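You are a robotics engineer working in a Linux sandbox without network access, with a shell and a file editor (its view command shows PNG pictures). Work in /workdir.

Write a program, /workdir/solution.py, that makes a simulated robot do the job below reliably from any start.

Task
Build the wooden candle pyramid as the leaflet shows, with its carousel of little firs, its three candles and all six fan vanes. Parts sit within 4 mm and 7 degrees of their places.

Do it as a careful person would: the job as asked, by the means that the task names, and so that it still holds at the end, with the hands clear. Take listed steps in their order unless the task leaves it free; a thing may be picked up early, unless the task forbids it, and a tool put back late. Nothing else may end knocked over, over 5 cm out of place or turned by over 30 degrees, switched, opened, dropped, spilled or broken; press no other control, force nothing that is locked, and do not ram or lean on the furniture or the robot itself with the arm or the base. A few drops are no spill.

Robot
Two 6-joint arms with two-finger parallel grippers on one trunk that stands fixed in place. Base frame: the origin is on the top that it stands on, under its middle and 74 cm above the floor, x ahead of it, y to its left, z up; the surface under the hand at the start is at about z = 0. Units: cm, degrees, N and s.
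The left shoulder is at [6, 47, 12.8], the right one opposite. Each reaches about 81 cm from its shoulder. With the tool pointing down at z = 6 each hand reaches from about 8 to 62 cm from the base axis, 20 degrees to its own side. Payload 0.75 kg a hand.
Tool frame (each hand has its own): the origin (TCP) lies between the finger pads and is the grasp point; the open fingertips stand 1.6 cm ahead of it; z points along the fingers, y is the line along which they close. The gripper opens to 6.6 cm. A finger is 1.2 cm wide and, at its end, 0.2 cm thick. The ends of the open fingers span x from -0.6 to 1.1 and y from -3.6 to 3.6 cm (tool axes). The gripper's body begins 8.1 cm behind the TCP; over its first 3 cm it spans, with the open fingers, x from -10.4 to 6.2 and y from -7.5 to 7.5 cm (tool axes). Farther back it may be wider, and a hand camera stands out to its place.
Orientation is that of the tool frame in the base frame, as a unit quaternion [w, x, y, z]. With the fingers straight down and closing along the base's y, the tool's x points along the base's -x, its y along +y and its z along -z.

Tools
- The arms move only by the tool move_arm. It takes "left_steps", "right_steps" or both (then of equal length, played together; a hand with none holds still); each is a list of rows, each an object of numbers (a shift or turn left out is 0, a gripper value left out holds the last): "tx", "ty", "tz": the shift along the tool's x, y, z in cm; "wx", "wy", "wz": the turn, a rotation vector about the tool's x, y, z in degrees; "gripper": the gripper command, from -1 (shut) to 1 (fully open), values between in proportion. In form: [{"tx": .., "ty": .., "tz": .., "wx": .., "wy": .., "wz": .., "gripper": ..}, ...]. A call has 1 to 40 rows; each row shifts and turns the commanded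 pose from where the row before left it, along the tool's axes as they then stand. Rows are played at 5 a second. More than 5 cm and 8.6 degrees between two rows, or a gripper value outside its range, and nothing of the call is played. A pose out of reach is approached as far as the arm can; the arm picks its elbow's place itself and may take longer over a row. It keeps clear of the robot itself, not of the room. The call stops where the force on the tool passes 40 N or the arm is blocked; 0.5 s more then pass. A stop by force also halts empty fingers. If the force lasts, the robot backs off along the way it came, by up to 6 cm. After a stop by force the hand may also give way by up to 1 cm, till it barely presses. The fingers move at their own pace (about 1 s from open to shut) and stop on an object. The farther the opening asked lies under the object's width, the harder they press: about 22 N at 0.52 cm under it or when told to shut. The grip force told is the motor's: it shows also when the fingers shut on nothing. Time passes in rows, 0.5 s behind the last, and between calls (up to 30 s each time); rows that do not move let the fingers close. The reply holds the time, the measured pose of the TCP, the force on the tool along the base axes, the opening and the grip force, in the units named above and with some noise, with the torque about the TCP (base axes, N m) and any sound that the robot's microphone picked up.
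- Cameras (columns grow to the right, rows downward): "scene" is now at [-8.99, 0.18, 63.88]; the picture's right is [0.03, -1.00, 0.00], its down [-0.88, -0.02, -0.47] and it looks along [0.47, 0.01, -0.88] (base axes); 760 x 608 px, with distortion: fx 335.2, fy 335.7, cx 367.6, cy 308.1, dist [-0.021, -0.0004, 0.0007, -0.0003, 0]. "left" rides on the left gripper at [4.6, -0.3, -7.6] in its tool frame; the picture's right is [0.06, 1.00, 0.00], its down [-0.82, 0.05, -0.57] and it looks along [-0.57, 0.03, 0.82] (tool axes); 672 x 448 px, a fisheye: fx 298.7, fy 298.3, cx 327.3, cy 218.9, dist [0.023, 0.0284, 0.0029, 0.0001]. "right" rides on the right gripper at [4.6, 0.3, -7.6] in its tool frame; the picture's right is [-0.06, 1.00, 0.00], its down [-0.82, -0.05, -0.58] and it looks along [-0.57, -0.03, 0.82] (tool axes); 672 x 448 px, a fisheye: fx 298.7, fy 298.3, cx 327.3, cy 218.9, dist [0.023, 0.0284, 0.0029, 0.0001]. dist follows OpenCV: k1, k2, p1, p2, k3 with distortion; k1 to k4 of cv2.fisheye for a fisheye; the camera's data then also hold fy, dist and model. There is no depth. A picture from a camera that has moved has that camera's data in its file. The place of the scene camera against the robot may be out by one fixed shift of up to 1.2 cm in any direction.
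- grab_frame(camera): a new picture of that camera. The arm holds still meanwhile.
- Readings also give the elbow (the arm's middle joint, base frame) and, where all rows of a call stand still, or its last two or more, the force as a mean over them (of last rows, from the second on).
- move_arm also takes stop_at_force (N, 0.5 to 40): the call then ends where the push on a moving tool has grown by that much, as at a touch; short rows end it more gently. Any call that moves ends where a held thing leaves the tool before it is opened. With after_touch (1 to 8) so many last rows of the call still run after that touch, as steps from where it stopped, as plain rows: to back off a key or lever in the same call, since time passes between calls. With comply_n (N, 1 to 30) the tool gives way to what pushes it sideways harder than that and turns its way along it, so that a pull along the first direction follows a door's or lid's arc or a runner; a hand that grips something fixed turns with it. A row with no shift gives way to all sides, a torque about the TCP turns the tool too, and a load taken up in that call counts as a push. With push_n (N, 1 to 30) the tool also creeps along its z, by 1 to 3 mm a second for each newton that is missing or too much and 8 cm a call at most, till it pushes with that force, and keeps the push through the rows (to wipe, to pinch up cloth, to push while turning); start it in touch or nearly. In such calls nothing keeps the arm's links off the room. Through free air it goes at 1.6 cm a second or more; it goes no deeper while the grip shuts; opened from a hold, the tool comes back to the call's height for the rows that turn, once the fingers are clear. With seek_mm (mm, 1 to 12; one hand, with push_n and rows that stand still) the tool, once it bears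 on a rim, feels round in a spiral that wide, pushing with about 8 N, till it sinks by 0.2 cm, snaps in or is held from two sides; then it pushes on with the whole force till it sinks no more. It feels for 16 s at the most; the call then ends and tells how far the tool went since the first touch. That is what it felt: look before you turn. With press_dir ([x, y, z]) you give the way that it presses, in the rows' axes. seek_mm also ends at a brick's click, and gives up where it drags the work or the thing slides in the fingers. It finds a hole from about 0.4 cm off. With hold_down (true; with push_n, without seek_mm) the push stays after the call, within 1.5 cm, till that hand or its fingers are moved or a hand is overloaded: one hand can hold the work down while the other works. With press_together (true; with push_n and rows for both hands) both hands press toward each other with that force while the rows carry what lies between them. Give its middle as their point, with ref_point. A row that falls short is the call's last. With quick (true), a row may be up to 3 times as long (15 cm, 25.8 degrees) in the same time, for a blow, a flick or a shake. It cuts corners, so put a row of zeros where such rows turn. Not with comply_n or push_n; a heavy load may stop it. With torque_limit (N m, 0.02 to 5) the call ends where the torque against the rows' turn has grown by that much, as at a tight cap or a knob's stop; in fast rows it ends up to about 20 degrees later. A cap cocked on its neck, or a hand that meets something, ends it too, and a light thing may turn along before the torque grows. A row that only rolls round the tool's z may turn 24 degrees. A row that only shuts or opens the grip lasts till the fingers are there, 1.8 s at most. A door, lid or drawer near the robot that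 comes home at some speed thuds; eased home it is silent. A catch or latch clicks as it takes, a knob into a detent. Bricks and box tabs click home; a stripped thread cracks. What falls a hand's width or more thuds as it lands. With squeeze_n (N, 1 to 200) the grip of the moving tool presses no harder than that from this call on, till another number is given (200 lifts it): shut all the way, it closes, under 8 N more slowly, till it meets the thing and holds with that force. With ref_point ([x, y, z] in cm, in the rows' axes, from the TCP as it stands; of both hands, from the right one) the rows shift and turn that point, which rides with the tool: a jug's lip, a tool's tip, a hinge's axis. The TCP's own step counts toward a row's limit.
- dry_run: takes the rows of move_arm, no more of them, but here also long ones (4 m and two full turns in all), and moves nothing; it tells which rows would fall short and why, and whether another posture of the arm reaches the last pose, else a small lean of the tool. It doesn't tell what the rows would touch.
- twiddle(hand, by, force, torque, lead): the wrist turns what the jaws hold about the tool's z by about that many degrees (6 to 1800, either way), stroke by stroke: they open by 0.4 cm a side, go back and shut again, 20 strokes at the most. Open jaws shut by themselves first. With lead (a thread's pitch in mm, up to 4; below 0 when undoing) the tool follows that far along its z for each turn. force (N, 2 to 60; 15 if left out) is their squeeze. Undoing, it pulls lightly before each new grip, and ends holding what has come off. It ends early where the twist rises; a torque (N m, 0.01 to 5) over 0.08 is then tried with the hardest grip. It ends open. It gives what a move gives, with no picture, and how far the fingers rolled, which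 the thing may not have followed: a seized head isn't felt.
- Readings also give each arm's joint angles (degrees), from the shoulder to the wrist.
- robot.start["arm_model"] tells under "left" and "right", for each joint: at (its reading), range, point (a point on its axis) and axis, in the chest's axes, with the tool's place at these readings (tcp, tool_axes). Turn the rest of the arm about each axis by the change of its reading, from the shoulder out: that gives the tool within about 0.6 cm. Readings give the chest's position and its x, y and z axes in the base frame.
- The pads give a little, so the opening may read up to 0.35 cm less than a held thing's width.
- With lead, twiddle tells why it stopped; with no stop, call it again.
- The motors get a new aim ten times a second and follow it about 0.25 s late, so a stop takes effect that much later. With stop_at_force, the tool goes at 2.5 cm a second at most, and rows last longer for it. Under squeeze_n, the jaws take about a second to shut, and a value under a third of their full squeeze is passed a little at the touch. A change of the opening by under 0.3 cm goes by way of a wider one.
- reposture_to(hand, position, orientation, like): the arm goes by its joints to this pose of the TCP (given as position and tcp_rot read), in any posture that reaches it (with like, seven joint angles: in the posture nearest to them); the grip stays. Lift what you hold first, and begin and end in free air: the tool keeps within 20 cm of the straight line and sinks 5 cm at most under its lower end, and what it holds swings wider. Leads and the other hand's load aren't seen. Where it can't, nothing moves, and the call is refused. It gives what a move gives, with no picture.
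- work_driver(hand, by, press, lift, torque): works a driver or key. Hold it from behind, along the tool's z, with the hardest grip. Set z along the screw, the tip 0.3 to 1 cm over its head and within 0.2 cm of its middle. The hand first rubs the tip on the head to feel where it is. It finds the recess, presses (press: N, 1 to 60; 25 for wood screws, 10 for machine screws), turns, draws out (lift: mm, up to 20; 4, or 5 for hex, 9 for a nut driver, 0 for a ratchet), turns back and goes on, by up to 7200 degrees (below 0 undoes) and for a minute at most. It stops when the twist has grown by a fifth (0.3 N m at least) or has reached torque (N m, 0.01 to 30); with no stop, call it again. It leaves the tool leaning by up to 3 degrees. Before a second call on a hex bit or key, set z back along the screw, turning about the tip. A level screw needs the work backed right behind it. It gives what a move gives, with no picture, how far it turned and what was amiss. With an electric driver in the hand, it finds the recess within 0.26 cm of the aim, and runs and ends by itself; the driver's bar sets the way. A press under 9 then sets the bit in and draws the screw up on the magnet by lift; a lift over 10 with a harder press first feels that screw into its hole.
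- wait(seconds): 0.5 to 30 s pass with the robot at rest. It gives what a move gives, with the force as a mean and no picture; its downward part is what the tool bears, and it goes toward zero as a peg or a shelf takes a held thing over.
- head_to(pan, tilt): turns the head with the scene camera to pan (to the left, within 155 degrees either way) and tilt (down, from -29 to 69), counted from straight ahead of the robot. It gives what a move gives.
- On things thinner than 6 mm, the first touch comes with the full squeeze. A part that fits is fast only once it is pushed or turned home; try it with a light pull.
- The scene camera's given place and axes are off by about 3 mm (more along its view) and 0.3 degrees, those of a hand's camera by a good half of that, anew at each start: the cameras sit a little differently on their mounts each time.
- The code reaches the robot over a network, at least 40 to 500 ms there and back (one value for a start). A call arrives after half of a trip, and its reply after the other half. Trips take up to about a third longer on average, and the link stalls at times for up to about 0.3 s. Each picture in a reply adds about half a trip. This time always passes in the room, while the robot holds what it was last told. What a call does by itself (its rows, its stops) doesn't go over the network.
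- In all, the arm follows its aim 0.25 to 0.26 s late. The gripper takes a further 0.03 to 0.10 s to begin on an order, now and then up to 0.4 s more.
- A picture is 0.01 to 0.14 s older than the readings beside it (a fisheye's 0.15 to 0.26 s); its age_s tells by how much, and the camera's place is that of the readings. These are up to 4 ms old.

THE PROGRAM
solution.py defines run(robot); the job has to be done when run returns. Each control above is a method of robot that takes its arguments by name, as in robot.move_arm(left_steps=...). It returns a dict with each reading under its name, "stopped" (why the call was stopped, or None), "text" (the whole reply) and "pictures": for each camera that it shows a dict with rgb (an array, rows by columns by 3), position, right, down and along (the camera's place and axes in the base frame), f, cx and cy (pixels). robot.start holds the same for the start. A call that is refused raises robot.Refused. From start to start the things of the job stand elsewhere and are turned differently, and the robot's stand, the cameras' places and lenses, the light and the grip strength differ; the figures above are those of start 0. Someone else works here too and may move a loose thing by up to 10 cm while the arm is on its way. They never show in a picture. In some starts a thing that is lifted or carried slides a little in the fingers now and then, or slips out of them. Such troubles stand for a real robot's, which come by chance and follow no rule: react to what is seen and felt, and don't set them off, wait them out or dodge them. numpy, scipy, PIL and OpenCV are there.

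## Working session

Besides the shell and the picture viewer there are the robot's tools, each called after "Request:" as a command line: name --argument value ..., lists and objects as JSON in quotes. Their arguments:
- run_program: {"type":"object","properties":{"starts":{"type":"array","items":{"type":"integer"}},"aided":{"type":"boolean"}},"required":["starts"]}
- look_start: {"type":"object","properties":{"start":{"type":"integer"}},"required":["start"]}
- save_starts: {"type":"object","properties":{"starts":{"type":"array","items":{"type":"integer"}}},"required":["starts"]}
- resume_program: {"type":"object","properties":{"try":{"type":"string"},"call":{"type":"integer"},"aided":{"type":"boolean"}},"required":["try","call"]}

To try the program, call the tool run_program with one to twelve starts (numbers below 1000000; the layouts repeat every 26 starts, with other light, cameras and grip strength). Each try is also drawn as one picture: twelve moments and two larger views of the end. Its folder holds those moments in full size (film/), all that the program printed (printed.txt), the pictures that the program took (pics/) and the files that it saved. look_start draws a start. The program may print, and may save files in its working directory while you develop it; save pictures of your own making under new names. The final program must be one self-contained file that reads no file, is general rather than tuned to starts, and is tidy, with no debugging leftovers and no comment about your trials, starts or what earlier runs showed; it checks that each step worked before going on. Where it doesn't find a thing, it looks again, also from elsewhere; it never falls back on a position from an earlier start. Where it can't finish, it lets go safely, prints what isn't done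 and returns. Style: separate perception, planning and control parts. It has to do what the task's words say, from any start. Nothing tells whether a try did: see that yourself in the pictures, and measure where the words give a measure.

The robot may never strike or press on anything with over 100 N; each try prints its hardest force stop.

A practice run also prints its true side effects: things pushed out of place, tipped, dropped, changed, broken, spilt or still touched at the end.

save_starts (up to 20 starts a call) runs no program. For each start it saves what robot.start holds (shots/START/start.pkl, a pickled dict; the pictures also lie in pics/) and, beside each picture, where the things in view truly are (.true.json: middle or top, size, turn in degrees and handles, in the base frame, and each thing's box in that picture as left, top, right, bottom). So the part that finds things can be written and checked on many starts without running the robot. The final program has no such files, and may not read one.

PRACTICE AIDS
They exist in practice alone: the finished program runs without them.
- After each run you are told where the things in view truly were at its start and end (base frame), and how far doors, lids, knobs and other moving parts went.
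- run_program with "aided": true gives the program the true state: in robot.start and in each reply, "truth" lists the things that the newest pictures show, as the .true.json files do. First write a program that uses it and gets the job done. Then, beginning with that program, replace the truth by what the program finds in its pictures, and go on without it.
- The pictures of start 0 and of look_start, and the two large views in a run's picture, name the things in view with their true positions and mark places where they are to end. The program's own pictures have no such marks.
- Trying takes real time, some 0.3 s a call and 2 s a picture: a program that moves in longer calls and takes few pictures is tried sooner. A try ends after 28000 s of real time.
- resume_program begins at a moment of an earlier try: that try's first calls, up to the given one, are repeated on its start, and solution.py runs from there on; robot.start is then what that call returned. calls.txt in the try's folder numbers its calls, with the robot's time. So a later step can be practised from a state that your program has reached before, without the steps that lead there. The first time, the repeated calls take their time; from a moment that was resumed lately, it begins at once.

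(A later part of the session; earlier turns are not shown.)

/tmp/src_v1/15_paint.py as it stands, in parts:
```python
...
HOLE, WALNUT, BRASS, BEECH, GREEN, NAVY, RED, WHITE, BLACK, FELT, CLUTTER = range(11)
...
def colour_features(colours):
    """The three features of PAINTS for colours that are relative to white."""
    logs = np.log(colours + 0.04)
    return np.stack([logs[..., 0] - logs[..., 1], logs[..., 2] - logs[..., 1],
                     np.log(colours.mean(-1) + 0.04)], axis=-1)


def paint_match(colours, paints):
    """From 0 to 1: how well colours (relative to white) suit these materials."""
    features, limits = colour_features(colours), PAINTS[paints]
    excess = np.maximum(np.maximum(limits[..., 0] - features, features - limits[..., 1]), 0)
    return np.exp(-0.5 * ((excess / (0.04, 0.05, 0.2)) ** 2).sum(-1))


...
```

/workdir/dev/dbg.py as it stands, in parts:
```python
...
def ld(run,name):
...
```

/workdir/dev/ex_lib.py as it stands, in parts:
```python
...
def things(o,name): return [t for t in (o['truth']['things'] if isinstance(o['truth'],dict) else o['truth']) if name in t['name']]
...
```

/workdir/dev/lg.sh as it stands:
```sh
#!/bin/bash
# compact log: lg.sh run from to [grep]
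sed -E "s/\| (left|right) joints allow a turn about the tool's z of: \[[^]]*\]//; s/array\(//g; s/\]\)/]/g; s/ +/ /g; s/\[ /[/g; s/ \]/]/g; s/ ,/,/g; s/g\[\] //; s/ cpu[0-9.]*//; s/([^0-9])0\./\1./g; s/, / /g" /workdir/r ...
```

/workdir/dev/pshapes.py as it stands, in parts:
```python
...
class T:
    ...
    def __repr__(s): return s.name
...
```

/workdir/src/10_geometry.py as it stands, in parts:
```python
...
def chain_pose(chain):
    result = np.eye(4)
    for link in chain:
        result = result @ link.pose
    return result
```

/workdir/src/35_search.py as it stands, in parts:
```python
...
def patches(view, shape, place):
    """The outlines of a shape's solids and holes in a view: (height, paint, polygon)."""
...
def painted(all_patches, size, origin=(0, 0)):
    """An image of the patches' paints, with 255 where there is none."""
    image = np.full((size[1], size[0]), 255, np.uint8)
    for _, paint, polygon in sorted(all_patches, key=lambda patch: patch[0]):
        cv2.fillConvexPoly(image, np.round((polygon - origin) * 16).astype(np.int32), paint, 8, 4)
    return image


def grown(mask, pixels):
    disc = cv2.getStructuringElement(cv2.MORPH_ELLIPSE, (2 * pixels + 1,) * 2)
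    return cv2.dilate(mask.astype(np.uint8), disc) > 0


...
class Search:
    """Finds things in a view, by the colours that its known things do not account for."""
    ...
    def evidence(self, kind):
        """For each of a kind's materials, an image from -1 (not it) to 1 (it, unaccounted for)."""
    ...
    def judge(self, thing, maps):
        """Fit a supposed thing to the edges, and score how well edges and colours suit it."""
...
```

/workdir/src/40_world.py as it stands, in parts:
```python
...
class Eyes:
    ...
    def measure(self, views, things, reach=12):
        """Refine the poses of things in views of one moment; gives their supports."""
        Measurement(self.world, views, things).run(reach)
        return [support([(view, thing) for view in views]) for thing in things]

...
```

```bash
cd /workdir/dev; ./lg.sh 014_start271 206 232 'measure|SETB|plan|FORGET|confirm|review|disco' | cut -c1-230; ./lg.sh 014_start271 368 380 'measure|SETB|plan|FORGET|confirm|review|disco|mv' | cut -c1-200; python3 dbg.py 014_start271 209 216 231 size=500 pad=0 cols=3
```

```text
[206 432s] measure ['pillar@[24.7 12.55 .75] tilt.1 yaw135 .52'] trims [[-.02 .03 .01 .08 .05 -.07] [.02 .03 .03 .19 -.25 -.1]] TRUE [24.5 12.5 6.8] tilt0 yaw-46.0 z[.7 12.8] est[24.71 12.56 6.8]
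[206 432s] plan pillar@[13.82 -10.84 1.31] tilt.1 yaw95 right w1.60 cost .49 to [19.79 2.21 .72] q [[79. 9. 113. -2. 37. 5.] [73. 34. 80. 5. 47. -15.]]
[209 440s] measure ['pillar@[13.72 -10.78 1.41] tilt.9 yaw95 .27'] trims [[.05 -.01 .1 .1 -.12 -.04]] TRUE [13.5 -10.8 7.4] tilt0 yaw-85.0 z[1.3 13.4] est[13.68 -10.87 7.46]
[209 440s] measure ['pillar@[13.71 -10.77 1.41] tilt.9 yaw95 .26'] trims [[.04 -. .11 .1 -.13 -.04]] TRUE [13.5 -10.8 7.4] tilt0 yaw-85.0 z[1.3 13.4] est[13.67 -10.86 7.46]
[209 440s] confirm False pillar@[13.82 -10.84 1.31] tilt.1 yaw95 moved .00
[209 440s] FORGET pillar@[13.82 -10.84 1.31] tilt.1 yaw95
[209 440s] SETBACK the pillar is not where it was | r n11 g[.39] F[1.0 5.0 -.5] w4.57 gf.1 
[212 446s] review [] []
[214 450s] discover ['pillar@[13.83 -10.84 1.32] tilt.9 yaw95']
[214 450s] review [] []
[214 450s] plan pillar@[13.83 -10.84 1.32] tilt.9 yaw95 right w1.60 cost .46 to [19.79 2.21 .72] q [[79. 10. 113. -3. 38. 6.] [73. 34. 80. 5. 47. -15.]]
[216 455s] measure ['pillar@[13.69 -10.75 1.42] tilt.8 yaw95 .27'] trims [[.05 -.02 .1 .12 -.09 -.04]] TRUE [13.5 -10.8 7.4] tilt0 yaw-85.0 z[1.3 13.4] est[13.67 -10.84 7.47]
[216 455s] measure ['pillar@[13.68 -10.74 1.43] tilt.9 yaw95 .27'] trims [[.04 -. .11 .12 -.09 -.04]] TRUE [13.5 -10.8 7.4] tilt0 yaw-85.0 z[1.3 13.4] est[13.65 -10.83 7.47]
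[216 455s] confirm False pillar@[13.83 -10.84 1.32] tilt.9 yaw95 moved .00
[216 455s] FORGET pillar@[13.83 -10.84 1.32] tilt.9 yaw95
[216 455s] SETBACK the pillar is not where it was | r n14 g[.39] F[1.2 .1 3.0] w4.57 gf.1 
[220 462s] review [] []
[222 466s] discover ['pillar@[13.82 -10.84 1.31] tilt.8 yaw95']
[222 466s] review [] []
[222 466s] plan pillar@[13.82 -10.84 1.31] tilt.8 yaw95 right w1.60 cost .46 to [19.79 2.21 .72] q [[79. 10. 113. -3. 38. 6.] [73. 34. 80. 5. 47. -15.]]
[224 470s] measure ['pillar@[13.69 -10.76 1.41] tilt.7 yaw95 .28'] trims [[.05 -.02 .1 .03 -.05 -.]] TRUE [13.5 -10.8 7.4] tilt0 yaw-85.0 z[1.3 13.4] est[13.67 -10.83 7.46]
[224 470s] measure ['pillar@[13.67 -10.74 1.41] tilt.7 yaw95 .27'] trims [[.04 -. .1 .02 -.06 -.]] TRUE [13.5 -10.8 7.4] tilt0 yaw-85.0 z[1.3 13.4] est[13.65 -10.82 7.46]
[224 470s] confirm False pillar@[13.82 -10.84 1.31] tilt.8 yaw95 moved .00
[224 470s] FORGET pillar@[13.82 -10.84 1.31] tilt.8 yaw95
[224 470s] SETBACK the pillar is not where it was | r n14 g[.39] F[.0 1.0 3.2] w4.57 gf.1 
[227 476s] review [] []
[229 480s] discover ['pillar@[13.83 -10.85 1.32] tilt.8 yaw95']
[229 480s] review [] []
[229 480s] plan pillar@[13.83 -10.85 1.32] tilt.8 yaw95 right w1.60 cost .46 to [19.79 2.21 .72] q [[79. 10. 113. -3. 38. 6.] [73. 34. 80. 5. 47. -15.]]
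[231 485s] measure ['pillar@[13.7 -10.77 1.42] tilt.9 yaw95 .32'] trims [[.05 -.02 .11 .18 -.13 -.06]] TRUE [13.5 -10.8 7.4] tilt0 yaw-85.0 z[1.3 13.4] est[13.67 -10.86 7.47]
[231 485s] measure ['pillar@[13.69 -10.76 1.42] tilt.9 yaw95 .32'] trims [[.04 -. .11 .18 -.13 -.06]] TRUE [13.5 -10.8 7.4] tilt0 yaw-85.0 z[1.3 13.4] est[13.66 -10.85 7.47]
[231 485s] confirm True pillar@[13.69 -10.76 1.42] tilt.9 yaw95 moved .16
[231 485s] plan pillar@[13.69 -10.76 1.42] tilt.9 yaw95 right w1.60 cost .10 to [19.79 2.21 .72] q [[79. 9. 114. -2. 37. 6.] [73. 34. 80. 5. 47. -15.]]
[368 717s] mv r n1 g[-1.0] F[-7.1 -5.1 1.0] w5.69 gf19.8 at [45.85 -5.81 2.25]
[369 718s] mv r n3 F[.2 .3 -4.3] w5.69 gf20.0 at [45.78 -5.95 3.42]
[370 718s] measure ['hub@[45.72 -5.84 1.15] tilt.6 yaw11 .76'] trims [[. . . . . .]] TRUE [45.6 -5.8 3.6] tilt0 yaw-108.0 z[1.2 6.0] est[45.73 -5.82 3.58]
[371 721s] SETBACK stopped in row 7 (right hand): the held thing left the tool; the commanded pose is now the measured one | r n19 F[-2.7 -2.4 .2] w.00 gf15.8 stopped in row 7 (right hand): the held t
[372 722s] mv r n1 g[-1.0] F[-3.2 -3.4 .4] w.00 gf15.4 at [43.19 -9.19 17.88]
[373 723s] mv r n2 F[-2.4 -1.9 -2.8] w.00 gf15.9 at [43.23 -9.08 19.23]
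[373 723s] FORGET hub@[43.17 -8.92 17.04] tilt.8 yaw11
[374 724s] mv l n4 F[-2.7 1.1 -2.5] w2.16 gf.1 at [25.03 43.17 27.96]
[375 728s] mv r n16 F[2.6 2.9 3.1] w.00 gf16.0 at [24.82 -35.96 27.84]
[377 730s] discover ['hub@[45.6 -5.77 -.] tilt.0 yaw11']
[377 730s] review [] []
[377 730s] plan hub@[45.6 -5.77 -.] tilt.0 yaw11 right w5.80 cost .58 to [25.15 6.15 16.06] q [[45. 49. 65. 3. 46. -7.] [70. 41. 47. -. 73. .]]
[378 735s] mv r n14 g[1.0] F[-5.4 -5.4 .4] w6.59 gf.1 at [44.95 -6.85 5.43]
[379 735s] measure ['hub@[45.61 -5.81 -.] tilt.3 yaw11 .86'] trims [[-. .01 -. -.01 -.07 -.01]] TRUE [45.5 -5.7 2.4] tilt0 yaw-109.0 z[.0 4.8] est[45.61 -5.8 2.42]
[379 735s] measure ['hub@[45.61 -5.82 -.] tilt.3 yaw11 .86'] trims [[-. . -.01 -. -.01 .]] TRUE [45.5 -5.7 2.4] tilt0 yaw-109.0 z[.0 4.8] est[45.62 -5.81 2.42]
[379 735s] confirm True hub@[45.61 -5.82 -.] tilt.3 yaw11 moved .04
[379 735s] plan hub@[45.61 -5.82 -.] tilt.3 yaw11 right w5.80 cost .19 to [25.15 6.15 16.06] q [[45. 49. 65. 3. 47. -7.] [70. 41. 47. -. 73. .]]
[380 737s] mv r n2 g[1.0] F[-2.1 -1.5 1.1] w6.59 gf.1 at [45.14 -6.31 5.11]
209 False
216 False
231 True
```

View /tmp/a.png

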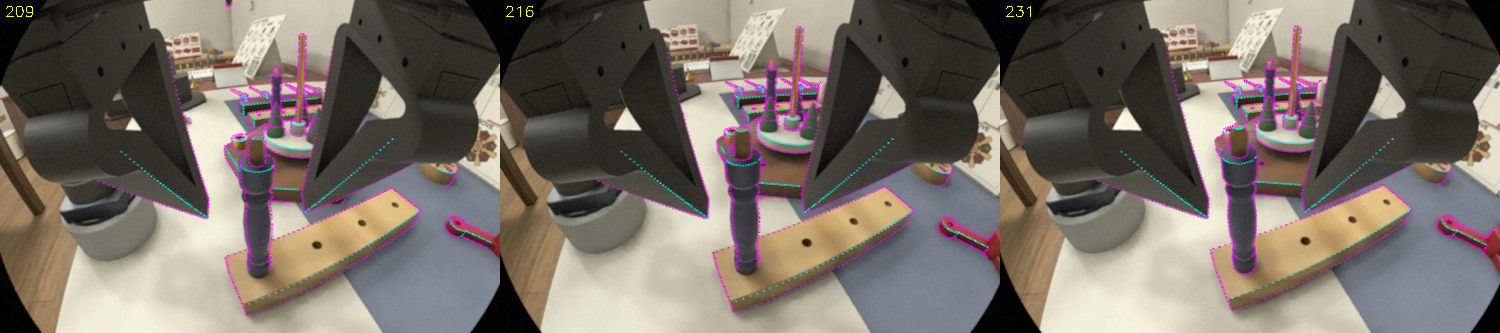

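```bash
cd /workdir/dev; cat ../src/15_paint.py; sed -n 76,263p ../src/35_search.py
```

```text
# ======================================================================================
# Perception 0: materials
# ======================================================================================

HOLE, WALNUT, BRASS, BEECH, GREEN, NAVY, RED, WHITE, BLACK, FELT, CLUTTER = range(11)

# Ranges of log(red / green), log(blue / green) and log(brightness), relative to white.
PAINTS = np.array([
    [(-9, 9), (-9, 9), (-9, -1.0)],
    [(0.17, 0.55), (-0.45, -0.05), (-2.6, -0.5)],
    [(0.03, 0.35), (-1.60, -0.30), (-2.4, 0.4)],
    [(0.06, 0.35), (-0.60, -0.15), (-1.5, 0.4)],
    [(-0.80, -0.18), (-0.60, -0.10), (-2.8, -0.7)],
    [(-0.15, 0.12), (0.28, 0.80), (-2.6, -0.9)],
    [(0.45, 2.00), (-0.20, 0.25), (-2.4, -0.2)],
    [(-0.07, 0.09), (-0.17, 0.06), (-1.0, 0.5)],
    [(-0.13, 0.10), (-0.10, 0.20), (-4.0, -1.2)],
    [(-0.20, 0.00), (0.15, 0.34), (-1.7, -0.2)],
    [(-9, 9), (-9, 9), (-9, 9)],
])


def colour_features(colours):
    """The three features of PAINTS for colours that are relative to white."""
    logs = np.log(colours + 0.04)
    return np.stack([logs[..., 0] - logs[..., 1], logs[..., 2] - logs[..., 1],
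                     np.log(colours.mean(-1) + 0.04)], axis=-1)


def paint_match(colours, paints):
    """From 0 to 1: how well colours (relative to white) suit these materials."""
    features, limits = colour_features(colours), PAINTS[paints]
    excess = np.maximum(np.maximum(limits[..., 0] - features, features - limits[..., 1]), 0)
    return np.exp(-0.5 * ((excess / (0.04, 0.05, 0.2)) ** 2).sum(-1))


def white_of(rgb):
    """The colour that white things have in a picture."""
    pixels = rgb[::4, ::4].reshape(-1, 3).astype(np.float32)
    dimmest = pixels.min(1)
    bright = np.median(pixels[dimmest >= np.percentile(dimmest, 94)], axis=0)
    tint = np.log((pixels + 1) / (pixels[:, 1:2] + 1))
    neutral = ((pixels.max(1) < 250) & (dimmest > 0.6 * bright.min())
               & (np.abs(tint - (0.05, 0, -0.12)) < (0.12, 1, 0.11)).all(1))
    cast = np.median(tint[neutral], axis=0) if neutral.sum() > 150 else np.array([0.05, 0, -0.12])
    return (max(bright[1], 165) * np.exp(cast)).astype(np.float32)
            for (_, paint), span in zip(groups, spans) if ahead[span].all()]


def painted(all_patches, size, origin=(0, 0)):
    """An image of the patches' paints, with 255 where there is none."""
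    image = np.full((size[1], size[0]), 255, np.uint8)
    for _, paint, polygon in sorted(all_patches, key=lambda patch: patch[0]):
        cv2.fillConvexPoly(image, np.round((polygon - origin) * 16).astype(np.int32), paint, 8, 4)
    return image


def grown(mask, pixels):
    disc = cv2.getStructuringElement(cv2.MORPH_ELLIPSE, (2 * pixels + 1,) * 2)
    return cv2.dilate(mask.astype(np.uint8), disc) > 0


def clash(a, b):
    """Whether two things would have to share their space."""
    return (b.shape.distances(apply(inverse(b.pose), a.cloud[::5])) < -0.1).mean() > 0.12 or (
        a.kind is b.kind and np.linalg.norm(a.middle - b.middle) < 1.5)


class Search:
    """Finds things in a view, by the colours that its known things do not account for."""

    def __init__(self, view):
        self.view = view
        self.matches, self.drawn, self.scores = {}, {}, {}

    def match(self, paint):
        """From 0 to 1 for each pixel: how much it looks like this material."""
        if paint not in self.matches:
            if paint == HOLE:
                grey = self.view.smooth.mean(2)
                around = cv2.morphologyEx(grey, cv2.MORPH_CLOSE,
                                          np.ones((25, 25) if self.view.fisheye else (7, 7)))
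                match = np.clip(6 * (around - grey) / (around + 20) - 0.3, 0, 1)
            else:
                match = paint_match(self.view.smooth / self.view.white, paint)
            if paint == BEECH:
                match *= np.interp((self.view.smooth / self.view.white).mean(2), (0.42, 0.55), (0.48, 1))
            self.matches[paint] = match.astype(np.float32)
        return self.matches[paint]

    def evidence(self, kind):
        """For each of a kind's materials, an image from -1 (not it) to 1 (it, unaccounted for)."""
        view = self.view
        for thing, (shape, chain) in view.things.items():
            if thing not in self.drawn:
                self.drawn[thing] = patches(view, shape, chain_pose(chain))
        known = painted([patch for thing in view.things for patch in self.drawn[thing]
                         if patch[1] != FELT], view.size)
        accounted = (known == CLUTTER) | (known == BLACK) | (self.match(BLACK) - self.match(FELT) > 0.3)
        for paint in {NAVY, GREEN} - {kind.paint}:
            accounted |= grown(self.match(paint) - self.match(FELT) > 0.4, 1)
        for paint in set(np.unique(known)) - {255, CLUTTER, BLACK}:
            accounted |= grown(known == paint, 2 + 2 * view.fisheye) & (self.match(paint) > 0.3)
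        return {paint: np.where(accounted, np.float32(-0.1), 2 * self.match(paint) - 1)
                for paint in kind.shape.paints} | {HOLE: (2 * self.match(HOLE) - 1) * (known == 255)}

    def seeds(self, kind, maps):
        """The patches of the picture that may be such a thing: (middle, half size)."""
        mask = (maps[kind.paint] > 0).astype(np.uint8)
        if kind is DISC:
            mask = grown((maps[HOLE] > 0) & (cv2.blur(mask * 1.0, (25, 25)) > 0.75), 5)
        else:
            mask = cv2.morphologyEx(mask, cv2.MORPH_OPEN, np.ones((2, 2)))
        _, _, stats, middles = cv2.connectedComponentsWithStats(mask.astype(np.uint8))
        spots = self.view.on_level(middles, 1)
        areas = stats[:, 4] * (np.linalg.norm(spots - self.view.pose[:3, 3], axis=1)
                               / self.view.focal[0]) ** 2
        full = np.prod(np.sort(np.ptp(kind.cloud, axis=0))[1:])
        wanted = in_zone(spots) & (areas > 0.05 * full * (kind is not DISC)) & (areas < 12 * full)
        wanted[0] = False
        return [(middles[i], stats[i, 2:4] / 2) for i in np.argsort(-areas) if wanted[i]][:30]

    def slide(self, kind, where, maps, reach):
        """Shift a pose over the table, by up to reach px, to where the colours suit it best."""
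        own = patches(self.view, kind.shape, where)
        corners = np.vstack([polygon for _, _, polygon in own])
        rim = int(np.clip(0.05 * np.ptp(corners, axis=0).max(), 2, 8))
        origin = np.floor(corners.min(0)).astype(int) - rim - 1
        size = np.ceil(corners.max(0)).astype(int) + rim + 2 - origin
        if size.max() > 700:
            return -1.0, where
        sketch = painted(own, size, origin)
        body = sketch != 255
        ring = grown(body, rim + 1) & ~grown(body, 1)
        reach = np.broadcast_to(reach, 2).astype(int)
        crop = np.float32([[1, 0, reach[0] - origin[0]], [0, 1, reach[1] - origin[1]]])
        scores = 0
        for paint in set(np.unique(sketch)) - {255}:
            weights = (sketch == paint) / body.sum()
            if paint == HOLE:
                weights *= (0.5 if kind is DISC else 0.15) / weights.sum()
            if paint == kind.paint:
                weights = 0.7 * weights - 0.3 * ring / ring.sum()
            region = cv2.warpAffine(maps[paint], crop, (size + 2 * reach).tolist(),
                                    flags=cv2.INTER_NEAREST)
            scores = scores + cv2.matchTemplate(region, weights.astype(np.float32), cv2.TM_CCORR)
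        _, score, _, best = cv2.minMaxLoc(scores)
        middle = apply(where, kind.shape.middle)
        target = self.view.on_level(self.view.project(middle) + best - reach, middle[2])[0]
        return score, shifted(where, target - middle)

    def guesses(self, kind, maps, seed, rests):
        """The best few poses for a thing at a seed, as (score, pose, its sigmas)."""
        middle, half = seed
        best = []
        for rest, spread in rests:
            tried = []
            span = kind.symmetry if rest[2, 2] > 0.999 else 360
            for yaw in np.arange(0, max(span, 1), 10 if kind in LEAFLET else 6):
                where = turn(yaw * Z) @ rest
                centre = apply(where, kind.shape.middle)
                where = shifted(where, self.view.on_level(middle, centre[2])[0] - centre)
                tried.append(self.slide(kind, where, maps, np.minimum(half, 60) + 3))
            best += [(*self.slide(kind, where, maps, 4), spread)
                     for _, where in sorted(tried, key=lambda guess: -guess[0])[:2]]
        return [guess for guess in best if guess[0] > max(0.1, max(g[0] for g in best) - 0.2)]

    def judge(self, thing, maps):
        """Fit a supposed thing to the edges, and score how well edges and colours suit it."""
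        self.view.add(thing)
        fit([(self.view, thing)], [thing.link], (5, 3, 2))
        edges = Outline(self.view, thing).support()
        del self.view.things[thing]
        colours = self.slide(thing.kind, thing.pose, maps, 0)[0]
        unusual = not thing.socket and angle_between(thing.pose[2, :3], thing.kind.rests[0][2, :3]) > 20
        self.scores[thing] = (min(edges + colours, 0.3 + 3 * colours, 0.2 + 3 * edges)
                              - 0.12 * unusual - 0.12 * (thing.spread is PROPPED))
        return self.scores[thing]

    def accept(self, thing, least):
        """Add a supposed thing to the view if it has room and the picture bears it out."""
        others = [t for t in self.view.things if isinstance(t, Thing) and t is not thing.host]
        if (self.judge(thing, self.evidence(thing.kind)) > least
                and not any(clash(thing, other) for other in others)):
            self.view.add(thing)
        return thing in self.view.things

    def find(self, kind, count=1):
        """Up to count new things of a kind that lie about on the table."""
        rests = [(rest, ON_TABLE if kind in LEAFLET else FLAT) for rest in kind.rests]
        if kind is FIR:
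            rests += [(lying(0.75, 63), PROPPED)]
        maps = self.evidence(kind)
        hopefuls = [Thing(kind, where, spread) for seed in self.seeds(kind, maps) * (count > 0)
                    for _, where, spread in self.guesses(kind, maps, seed, rests)]
        found, least = [], 0.35 if kind in RACKS else 0.7
        for thing in sorted(hopefuls, key=lambda thing: -self.judge(thing, maps)):
            if len(found) < count and self.scores[thing] > least and self.accept(thing, least):
                found.append(thing)
        return found + (self.find(kind, count - len(found)) if 0 < len(found) < count else [])

    def find_racked(self, kind):
        """A rack with the parts that stand in it, the rack turned the way that suits best."""
        groups = [[]]
        for rack in self.find(kind):
            del self.view.things[rack]
            for yaw in (0, 180):
                group = [Thing(kind, rack.pose @ turn(yaw * Z), FLAT)]
                self.accept(group[0], -9)
                group += [part for part in (seated(group[0], socket) for socket in kind.sockets)
                          if self.accept(part, 0.7 if part.kind in (FIR, VANE) else -0.5)]
                groups.append(group)
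                for thing in group:
                    self.view.things.pop(thing, None)
        best = max(groups, key=lambda group: sum(max(self.scores[t] - 0.4, 0) for t in group))
        for thing in best:
            self.view.add(thing)
        return best

    def find_mat(self):
        """The mat and what stands round it."""
        grid = np.stack(np.meshgrid(*map(np.arange, *ZONE), [0], indexing='ij'), -1)[:, :, 0]
        pixels = self.view.project(grid.reshape(-1, 3)).reshape(*grid.shape[:2], 2)
        colours = self.view.colours(pixels) / self.view.white
        cover = cv2.blur(paint_match(colours, FELT) - paint_match(colours, WHITE), (73, 35),
                         borderType=cv2.BORDER_CONSTANT)
        if cover.max() < 0.2:
            return []
        mat = Thing(MAT, pose(grid.reshape(-1, 3)[cover.argmax()]), (1, 1, *FLAT[2:]))
        self.view.add(mat)
        fit([(self.view, mat)], [mat.link], (8, 5, 3))
        surroundings = Thing(SURROUNDINGS, mat.pose, FLAT, mat)
        self.view.add(surroundings)
        return [mat, surroundings]
```

```bash
cd /workdir/dev; cat > t50.py <<'E'
# colour stats of fitted things in hand views, by run
from dbg import *
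import collections,pickle
np.set_printoptions(precision=2,suppress=True,linewidth=200)
out=[]
for run in sorted(glob.glob('/workdir/runs/01[134]_*'))[int(sys.argv[1])::2]:
    r=run.split('/')[-1]
    for f in sorted(glob.glob(run+'/dbg/*confirm*')):
        try: E,v,t=ld(r,os.path.basename(f))
        except Exception as e: continue
        if not v.fisheye: continue
        s=E.measure([v],[t],14)[0]
        others=painted([p for x in v.things if x is not t and not isinstance(x,Thing) for p in patches(v,v.things[x][0],chain_pose(v.things[x][1]))],v.size)
        sk=painted(patches(v,t.shape,t.pose),v.size)
        m=~grown(sk!=t.kind.paint,3)&(others==255)
        if m.sum()<50: continue
        F=colour_features(v.smooth[m]/v.white)
        del v.things[t]; S=Search(v); sc=S.judge(t,S.evidence(t.kind))
        out.append((r,os.path.basename(f)[:4],t.kind.name,s,sc,v.white,np.percentile(F,(10,50,90),axis=0),paint_match(v.smooth[m]/v.white,t.kind.paint).mean()))
pickle.dump(out,open('/tmp/col%s.pkl'%sys.argv[1],'wb'))
E
(OMP_NUM_THREADS=1 python3 t50.py 0 & OMP_NUM_THREADS=1 python3 t50.py 1; wait); cat > e.py <<'E'
import pickle,numpy as np
np.set_printoptions(precision=2,suppress=True,linewidth=200)
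o=pickle.load(open('/tmp/col0.pkl','rb'))+pickle.load(open('/tmp/col1.pkl','rb'))
for k in sorted({x[2] for x in o}):
    xs=[x for x in o if x[2]==k]
    print(k,len(xs),'support',np.percentile([x[3] for x in xs],(0,5,50)),'match',np.percentile([x[7] for x in xs],(0,5,50)),'medianF',np.median([x[6][1] for x in xs],0))
    for x in sorted(xs,key=lambda x:x[7])[:(7 if k=='pillar' else 3)]: print('    ',x[0],x[1],'s%.2f j%.2f m%.2f'%(x[3],x[4],x[7]),x[5].round(),x[6].T.round(2).tolist().__repr__().replace('0000000','')[:0],x[6].T.ravel())
E
python3 e.py
```

```text
candle 72 support [0.6  0.63 0.82] match [0.88 0.9  0.93] medianF [ 0.03 -0.1  -0.29]
     014_start263 0291 s0.84 j1.03 m0.88 [208. 195. 172.]  [ 0.03  0.06  0.13 -0.23 -0.14 -0.1  -0.8  -0.5  -0.26]
     011_start4 0276 s0.86 j1.11 m0.89 [186. 173. 151.]  [ 0.02  0.05  0.13 -0.22 -0.13 -0.09 -0.62 -0.41 -0.08]
     011_start5 0280 s0.84 j1.25 m0.90 [197. 183. 159.]  [ 0.02  0.03  0.13 -0.2  -0.1  -0.08 -0.65 -0.24 -0.13]
disc 28 support [0.36 0.46 0.57] match [0.61 0.83 0.99] medianF [-0.    0.   -0.05]
     014_start260 0062 s0.47 j1.12 m0.61 [274. 255. 220.]  [-0.07 -0.07  0.03 -0.04  0.12  0.14 -0.88  0.06  0.07]
     011_start5 0055 s0.54 j1.38 m0.81 [273. 255. 222.]  [-0.07 -0.06  0.03 -0.03  0.06  0.12 -0.98  0.03  0.06]
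     014_start260 0142 s0.36 j0.56 m0.85 [277. 255. 221.]  [-0.08 -0.01  0.02 -0.07  0.02  0.12 -1.07 -0.53  0.05]
fir 96 support [0.17 0.29 0.77] match [0.73 0.97 1.  ] medianF [-0.39 -0.34 -1.43]
     013_start21 0137 s0.17 j0.50 m0.73 [268. 255. 224.]  [-0.37 -0.28 -0.01 -0.36 -0.26  0.01 -1.75 -1.56 -0.04]
     013_start16 0081 s0.18 j0.55 m0.77 [269. 255. 221.]  [-0.34 -0.27 -0.01 -0.38 -0.29  0.02 -1.78 -1.56 -0.04]
     013_start21 0112 s0.25 j0.66 m0.78 [217. 206. 182.]  [-0.38 -0.34 -0.01 -0.33 -0.31  0.01 -1.44 -1.38 -0.11]
hub 27 support [0.17 0.37 0.84] match [0.04 0.65 0.99] medianF [ 0.21 -0.32 -0.88]
     013_start17 0321 s0.17 j-0.79 m0.04 [234. 222. 200.]  [-0.1  -0.09  0.28 -0.17  0.21  0.22 -1.94 -0.67 -0.49]
     014_start263 0340 s0.19 j0.16 m0.52 [198. 186. 166.]  [-0.09  0.2   0.24 -0.38 -0.29  0.21 -1.39 -1.07 -0.49]
     013_start25 0343 s0.85 j1.39 m0.95 [212. 200. 174.]  [ 0.21  0.23  0.25 -0.39 -0.37 -0.31 -1.55 -0.82 -0.59]
pillar 75 support [0.27 0.32 0.57] match [0.51 0.62 0.96] medianF [-0.02  0.36 -1.47]
     014_start271 0209 s0.27 j0.41 m0.51 [238. 230. 202.]  [-0.04 -0.    0.05  0.15  0.22  0.28 -1.69 -1.47 -1.25]
     014_start271 0216 s0.27 j0.43 m0.52 [223. 216. 189.]  [-0.04 -0.01  0.04  0.14  0.22  0.29 -1.72 -1.5  -1.28]
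     014_start271 0231 s0.32 j0.49 m0.54 [238. 231. 203.]  [-0.03 -0.    0.04  0.15  0.23  0.29 -1.71 -1.51 -1.27]
     014_start271 0224 s0.28 j0.43 m0.55 [209. 202. 177.]  [-0.04 -0.    0.05  0.16  0.23  0.29 -1.73 -1.52 -1.27]
     011_start4 0153 s0.40 j0.76 m0.64 [260. 249. 225.]  [-0.    0.04  0.09  0.15  0.25  0.34 -1.65 -1.56 -1.46]
     014_start268 0181 s0.44 j0.83 m0.75 [272. 253. 220.]  [ 0.    0.05  0.11  0.18  0.27  0.37 -1.56 -1.44 -1.2 ]
     013_start16 0185 s0.36 j0.76 m0.76 [260. 245. 216.]  [-0.02  0.02  0.07  0.18  0.27  0.37 -1.7  -1.58 -1.49]
spindle 28 support [0.11 0.68 0.8 ] match [0.42 0.94 0.98] medianF [ 0.22 -0.74 -1.14]
     014_start260 0129 s0.11 j-0.19 m0.42 [249. 228. 197.]  [-0.1   0.19  0.33 -0.51 -0.23  0.23 -1.46 -1.01 -0.65]
     014_start271 0032 s0.77 j1.22 m0.94 [258. 243. 212.]  [ 0.17  0.22  0.32 -0.84 -0.72 -0.42 -1.15 -0.94 -0.58]
     013_start22 0032 s0.79 j1.20 m0.95 [239. 227. 207.]  [ 0.2   0.22  0.37 -0.86 -0.73 -0.62 -1.52 -1.13 -0.85]
vane 159 support [0.01 0.55 0.76] match [0.03 0.99 1.  ] medianF [ 0.16 -0.31 -0.37]
     014_start272 0361 s0.01 j-0.82 m0.03 [180. 165. 141.]  [-0.    0.01  0.03 -0.05 -0.03  0.01 -0.49 -0.27 -0.04]
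     011_start13 0537 s0.38 j1.09 m0.93 [187. 174. 153.]  [ 0.15  0.2   0.22 -0.37 -0.35 -0.28 -0.79 -0.58 -0.5 ]
     011_start5 0426 s0.61 j1.31 m0.95 [240. 224. 193.]  [ 0.1   0.13  0.17 -0.31 -0.24 -0.18 -0.95 -0.23 -0.05]
yoke 25 support [0.05 0.64 0.76] match [0.06 0.8  1.  ] medianF [ 0.96  0.02 -0.94]
     011_start13 0257 s0.05 j-0.89 m0.06 [219. 202. 181.]  [-0.11 -0.1  -0.08  0.19  0.21  0.22 -0.75 -0.57 -0.54]
     013_start17 0218 s0.66 j1.30 m0.79 [258. 247. 224.]  [ 0.35  0.71  0.99  0.    0.03  0.13 -1.83 -0.86 -0.37]
     011_start4 0219 s0.64 j1.18 m0.83 [232. 219. 193.]  [ 0.36  0.76  1.   -0.01  0.04  0.12 -1.95 -0.95 -0.45]
```

```bash
cd /workdir/dev; cat > e.py <<'E'
from dbg import *
import pickle
np.set_printoptions(precision=2,suppress=True,linewidth=200)
o=pickle.load(open('/tmp/col0.pkl','rb'))+pickle.load(open('/tmp/col1.pkl','rb'))
P=np.array([x[6] for x in o if x[2]=='pillar'])
print('hand lo',np.percentile(P[:,0],(0,10,50),axis=0).T.ravel(),'hi',np.percentile(P[:,2],(50,90,100),axis=0).T.ravel())
P=[];Q=[]
for run in sorted(glob.glob('/workdir/runs/01[134]_*')):
    r=run.split('/')[-1]
    E,vs=ld(r,'calib'); v=vs[0]
    sk=painted([p for t in v.things if isinstance(t,Thing) for p in patches(v,t.shape,t.pose)],v.size)
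    m=~grown(sk!=NAVY,1)
    P.append(np.percentile(colour_features(v.smooth[m]/v.white),(10,50,90),axis=0))
    m=~grown(sk!=FELT,3)
    Q.append(np.percentile(colour_features(v.smooth[m]/v.white),(3,50,90),axis=0))
for P in map(np.array,(P,Q)): print('head lo',np.percentile(P[:,0],(0,10,50),axis=0).T.ravel(),'mid',np.median(P[:,1],0),'hi',np.percentile(P[:,2],(50,90,100),axis=0).T.ravel())
E
python3 e.py; python3 dbg.py 013_start21 137 112 16:81 size=380 pad=80; cp /tmp/a.png /tmp/b.png;  ./lg.sh 014_start272 359 364 'measure|SETB|plan|FORGET|confirm|review|disco' | cut -c1-200; grep -n "=====\|SETB" ../runs/014_start272/log.txt | cut -c1-110 | tail -6
```

```text
hand lo [-0.09 -0.07 -0.05  0.14  0.18  0.27 -1.98 -1.85 -1.66] hi [ 0.03  0.08  0.11  0.43  0.48  0.53 -1.25 -1.17 -1.09]
head lo [-0.08 -0.07 -0.06  0.05  0.09  0.13 -1.56 -1.52 -1.47] mid [ 0.    0.37 -1.31] hi [ 0.13  0.15  0.16  0.48  0.51  0.52 -1.15 -1.01 -0.95]
head lo [-0.12 -0.12 -0.11  0.17  0.18  0.19 -1.16 -1.15 -1.09] mid [-0.09  0.22 -0.78] hi [-0.08 -0.07 -0.06  0.23  0.24  0.24 -0.67 -0.65 -0.64]
137 True
112 True
81 True
[361 625s] measure ['vane@[58.96 34.09 .2] tilt32.3 yaw33 .01'] trims [[.05 .01 . -. -.02 .03]] TRUE [27.4 33.4 2.6] tilt3 yaw92.0 z[.7 4.4] est[62.77 37.51 .73]
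[361 625s] measure ['vane@[62.69 42.29 .15] tilt32.6 yaw22 .56'] trims [[.03 -.1 -.18 -.06 -.01 -.]] TRUE [27.4 33.4 2.6] tilt3 yaw92.0 z[.7 4.4] est[67.09 44.91 .64]
[361 625s] confirm True vane@[62.69 42.29 .15] tilt32.6 yaw22 moved 8.89
[361 625s] plan vane@[62.69 42.29 .15] tilt32.6 yaw22 left w.45 cost 1.67 to [37.94 3.31 17.11] q [[7. 54. 56. -33. 63. -6.] [-52. 46. 32. -6. 93. 37.]]
[363 628s] measure ['vane@[62.7 42.29 .14] tilt32.3 yaw22 .62'] trims [[.01 -.13 -.22 .15 .01 -.]] TRUE [27.4 33.4 2.6] tilt3 yaw92.0 z[.7 4.4] est[67.1 44.9 .63]
[363 628s] measure ['vane@[62.7 42.29 .13] tilt32.1 yaw22 .62'] trims [[.01 -.13 -.21 .1 .02 -.01]] TRUE [27.4 33.4 2.6] tilt3 yaw92.0 z[.7 4.4] est[67.1 44.9 .63]
[363 628s] confirm True vane@[62.7 42.29 .13] tilt32.1 yaw22 moved .03
[363 628s] plan vane@[62.7 42.29 .13] tilt32.1 yaw22 left w.45 cost 1.34 to [37.94 3.31 17.11] q [[7. 54. 56. -32. 64. -7.] [-52. 46. 32. -6. 93. 37.]]
950:[433 740s] ===== vane 4 0
999:[455 777s] ===== vane 5 0
1031:[469 805s] ===== vane 5 0
1049:[477 817s] SETBACK the fingers missed the vane | l n4  g[] F[2.7, -5.6, -1.6] w1.85 gf0.0  | left joints 
1055:[481 827s] ===== vane 5 1
1107:[505 862s] ===== vane 6 0
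```

View /tmp/b.png

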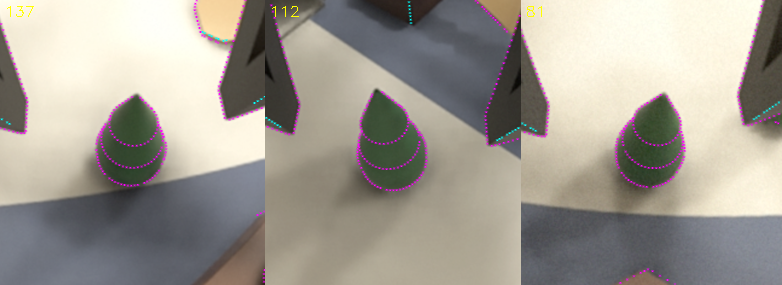

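```bash
cd /workdir/dev; ./lg.sh 014_start272 464 490 'measure|SETB|plan|FORGET|confirm|review|disco|mv' | cut -c1-150; grep -n "=====\|SETB" ../runs/014_start278/log.txt | cut -c1-80 | tail -3;
```

```text
[464 800s] mv l n30 F[1.0 -.9 1.4] w1.09 gf33.4 at [12.68 -.57 3.47]
[465 800s] measure ['vane@[9.52 -1.25 .68] tilt7.1 yaw8 .59'] trims [[. . . . . -.]] TRUE [37.5 11.6 18.4] tilt3 yaw91.0 z[16.6 20.2] est[14.47 -.41 1
[466 801s] mv l n1 F[.5 -.1 7.8] w1.09 gf33.2 at [12.68 -.56 3.18]
[467 803s] mv l n3 g[.28] F[1.2 -2.3 -1.4] w4.17 gf.1 at [12.81 -.5 3.1]
[468 805s] mv l n4 F[-.1 .3 -3.2] w4.17 gf.1 at [14.22 .2 6.47]
[469 805s] measure ['vane@[9.6 -1.18 .17] tilt9.7 yaw7 .35'] trims [[.02 -.01 -.02 . .01 -.]] TRUE [37.5 11.6 18.4] tilt3 yaw91.0 z[16.6 20.2] est[14.
[469 805s] measure ['vane@[9.71 -2.16 .29] tilt32.2 yaw9 .68'] trims [[-.02 . .06 -.01 -.14 .]] TRUE [37.5 11.6 18.4] tilt3 yaw91.0 z[16.6 20.2] est[1
[469 805s] confirm True vane@[9.71 -2.16 .29] tilt32.2 yaw9 moved .62
[469 805s] plan vane@[9.71 -2.16 .29] tilt32.2 yaw9 left w.45 cost 3.64 to [36.53 4.33 17.09] q [[-72. 33. 101. -65. 36. -27.] [-63. 48. 31. 20. 101. 
[470 808s] mv l n8 g[.05] F[2.8 -4.8 -1.8] w3.47 gf.0 at [12.18 1.76 5.94]
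[471 808s] measure ['vane@[9.68 -2.32 .28] tilt32.6 yaw10 .62'] trims [[.02 -.02 -.05 -.07 -.01 -.03]] TRUE [37.5 11.6 18.4] tilt3 yaw91.0 z[16.6 20.2
[471 808s] measure ['vane@[9.67 -2.32 .28] tilt32.5 yaw10 .61'] trims [[.01 -.01 -.02 .03 -.02 .03]] TRUE [37.5 11.6 18.4] tilt3 yaw91.0 z[16.6 20.2] 
[471 808s] confirm True vane@[9.67 -2.32 .28] tilt32.5 yaw10 moved .12
[471 808s] plan vane@[9.67 -2.32 .28] tilt32.5 yaw10 left w.45 cost 3.30 to [36.53 4.33 17.09] q [[-72. 33. 101. -65. 35. -26.] [-63. 48. 31. 20. 101.
[472 811s] mv l n3 g[-.53] F[-.9 3.5 1.6] w1.57 gf.1 at [11.94 1.25 5.02]
[473 812s] mv l n5 F[-1.3 5.3 .8] w1.57 gf.0 at [10.75 -.6 2.77]
[474 813s] mv l n2 F[2.7 -5.3 -2.5] w1.57 gf.1 at [10.67 -.46 2.74]
[475 814s] mv l n1 g[-1.0] F[2.3 -3.4 -.4] w.76 gf33.5 at [10.64 -.47 2.79]
[476 816s] mv l n3 g[-.44] F[.6 -1.8 -.1] w1.85 gf.1 at [10.63 -.5 2.81]
[477 817s] mv l n4 F[2.7 -5.6 -1.6] w1.85 gf.0 at [11.84 1.88 5.81]
[477 817s] SETBACK the fingers missed the vane | l n4 F[2.7 -5.6 -1.6] w1.85 gf.0 
[478 822s] mv l n19 F[-.9 -1.0 -2.8] w1.85 gf.1 at [24.73 43.12 27.72]
[479 826s] mv r n17 F[2.4 2.7 2.9] w6.61 gf.0 at [24.87 -36.11 28.22]
[481 827s] review [] []
[481 827s] plan vane@[9.67 -2.32 .28] tilt32.5 yaw10 left w.45 cost 4.95 to [36.53 4.33 17.09] q [[-72. 37. 89. -43. 48. -53.] [-63. 48. 31. 20. 101. 
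[482 832s] mv l n19 g[.05] F[-.9 5.2 .1] w3.47 gf.0 at [12.78 .95 5.81]
[483 832s] measure ['vane@[9.71 -2.24 .28] tilt32.4 yaw11 .68'] trims [[.03 -.02 -.04 .03 .05 -.]] TRUE [37.5 11.6 18.4] tilt3 yaw91.0 z[16.6 20.2] es
[483 832s] measure ['vane@[9.72 -2.23 .28] tilt32.4 yaw11 .68'] trims [[.02 -.01 -.04 .01 .02 -.]] TRUE [37.5 11.6 18.4] tilt3 yaw91.0 z[16.6 20.2] es
[483 832s] confirm True vane@[9.72 -2.23 .28] tilt32.4 yaw11 moved .18
[483 832s] plan vane@[9.72 -2.23 .28] tilt32.4 yaw11 left w.45 cost 4.57 to [36.53 4.33 17.09] q [[-72. 37. 90. -43. 48. -54.] [-63. 48. 31. 20. 101. 
[484 834s] mv l n3 g[-.53] F[.4 -1.6 2.0] w1.57 gf.0 at [12.03 .26 5.37]
[485 836s] mv l n4 F[-1.3 4.4 1.1] w1.57 gf.1 at [10.57 -.45 2.64]
[486 837s] mv l n2 F[-1.2 -.2 -2.9] w1.57 gf.0 at [10.78 -.81 2.99]
[487 838s] mv l n1 g[-1.0] F[-1.1 -.2 -.3] w.31 gf33.0 at [10.74 -.89 3.17]
[488 839s] mv l n3 F[.6 1.0 -3.2] w.31 gf33.2 at [10.68 -.75 4.68]
[489 839s] measure ['vane@[9.83 -1.88 2.02] tilt21.7 yaw11 .84'] trims [[. -. -. -. . .]] TRUE [37.5 11.6 18.4] tilt3 yaw91.0 z[16.6 20.2] est[14.71 -
[490 846s] mv l n32 F[-6.1 9.5 -5.2] w.31 gf32.8 at [35.92 3.85 22.98]
1065:[487 855s] ===== vane 6 0
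1089:[497 875s] SETBACK the vane is far from where it was meant to be | l n24  g
1098:[503 891s] ===== vane 6 1
```

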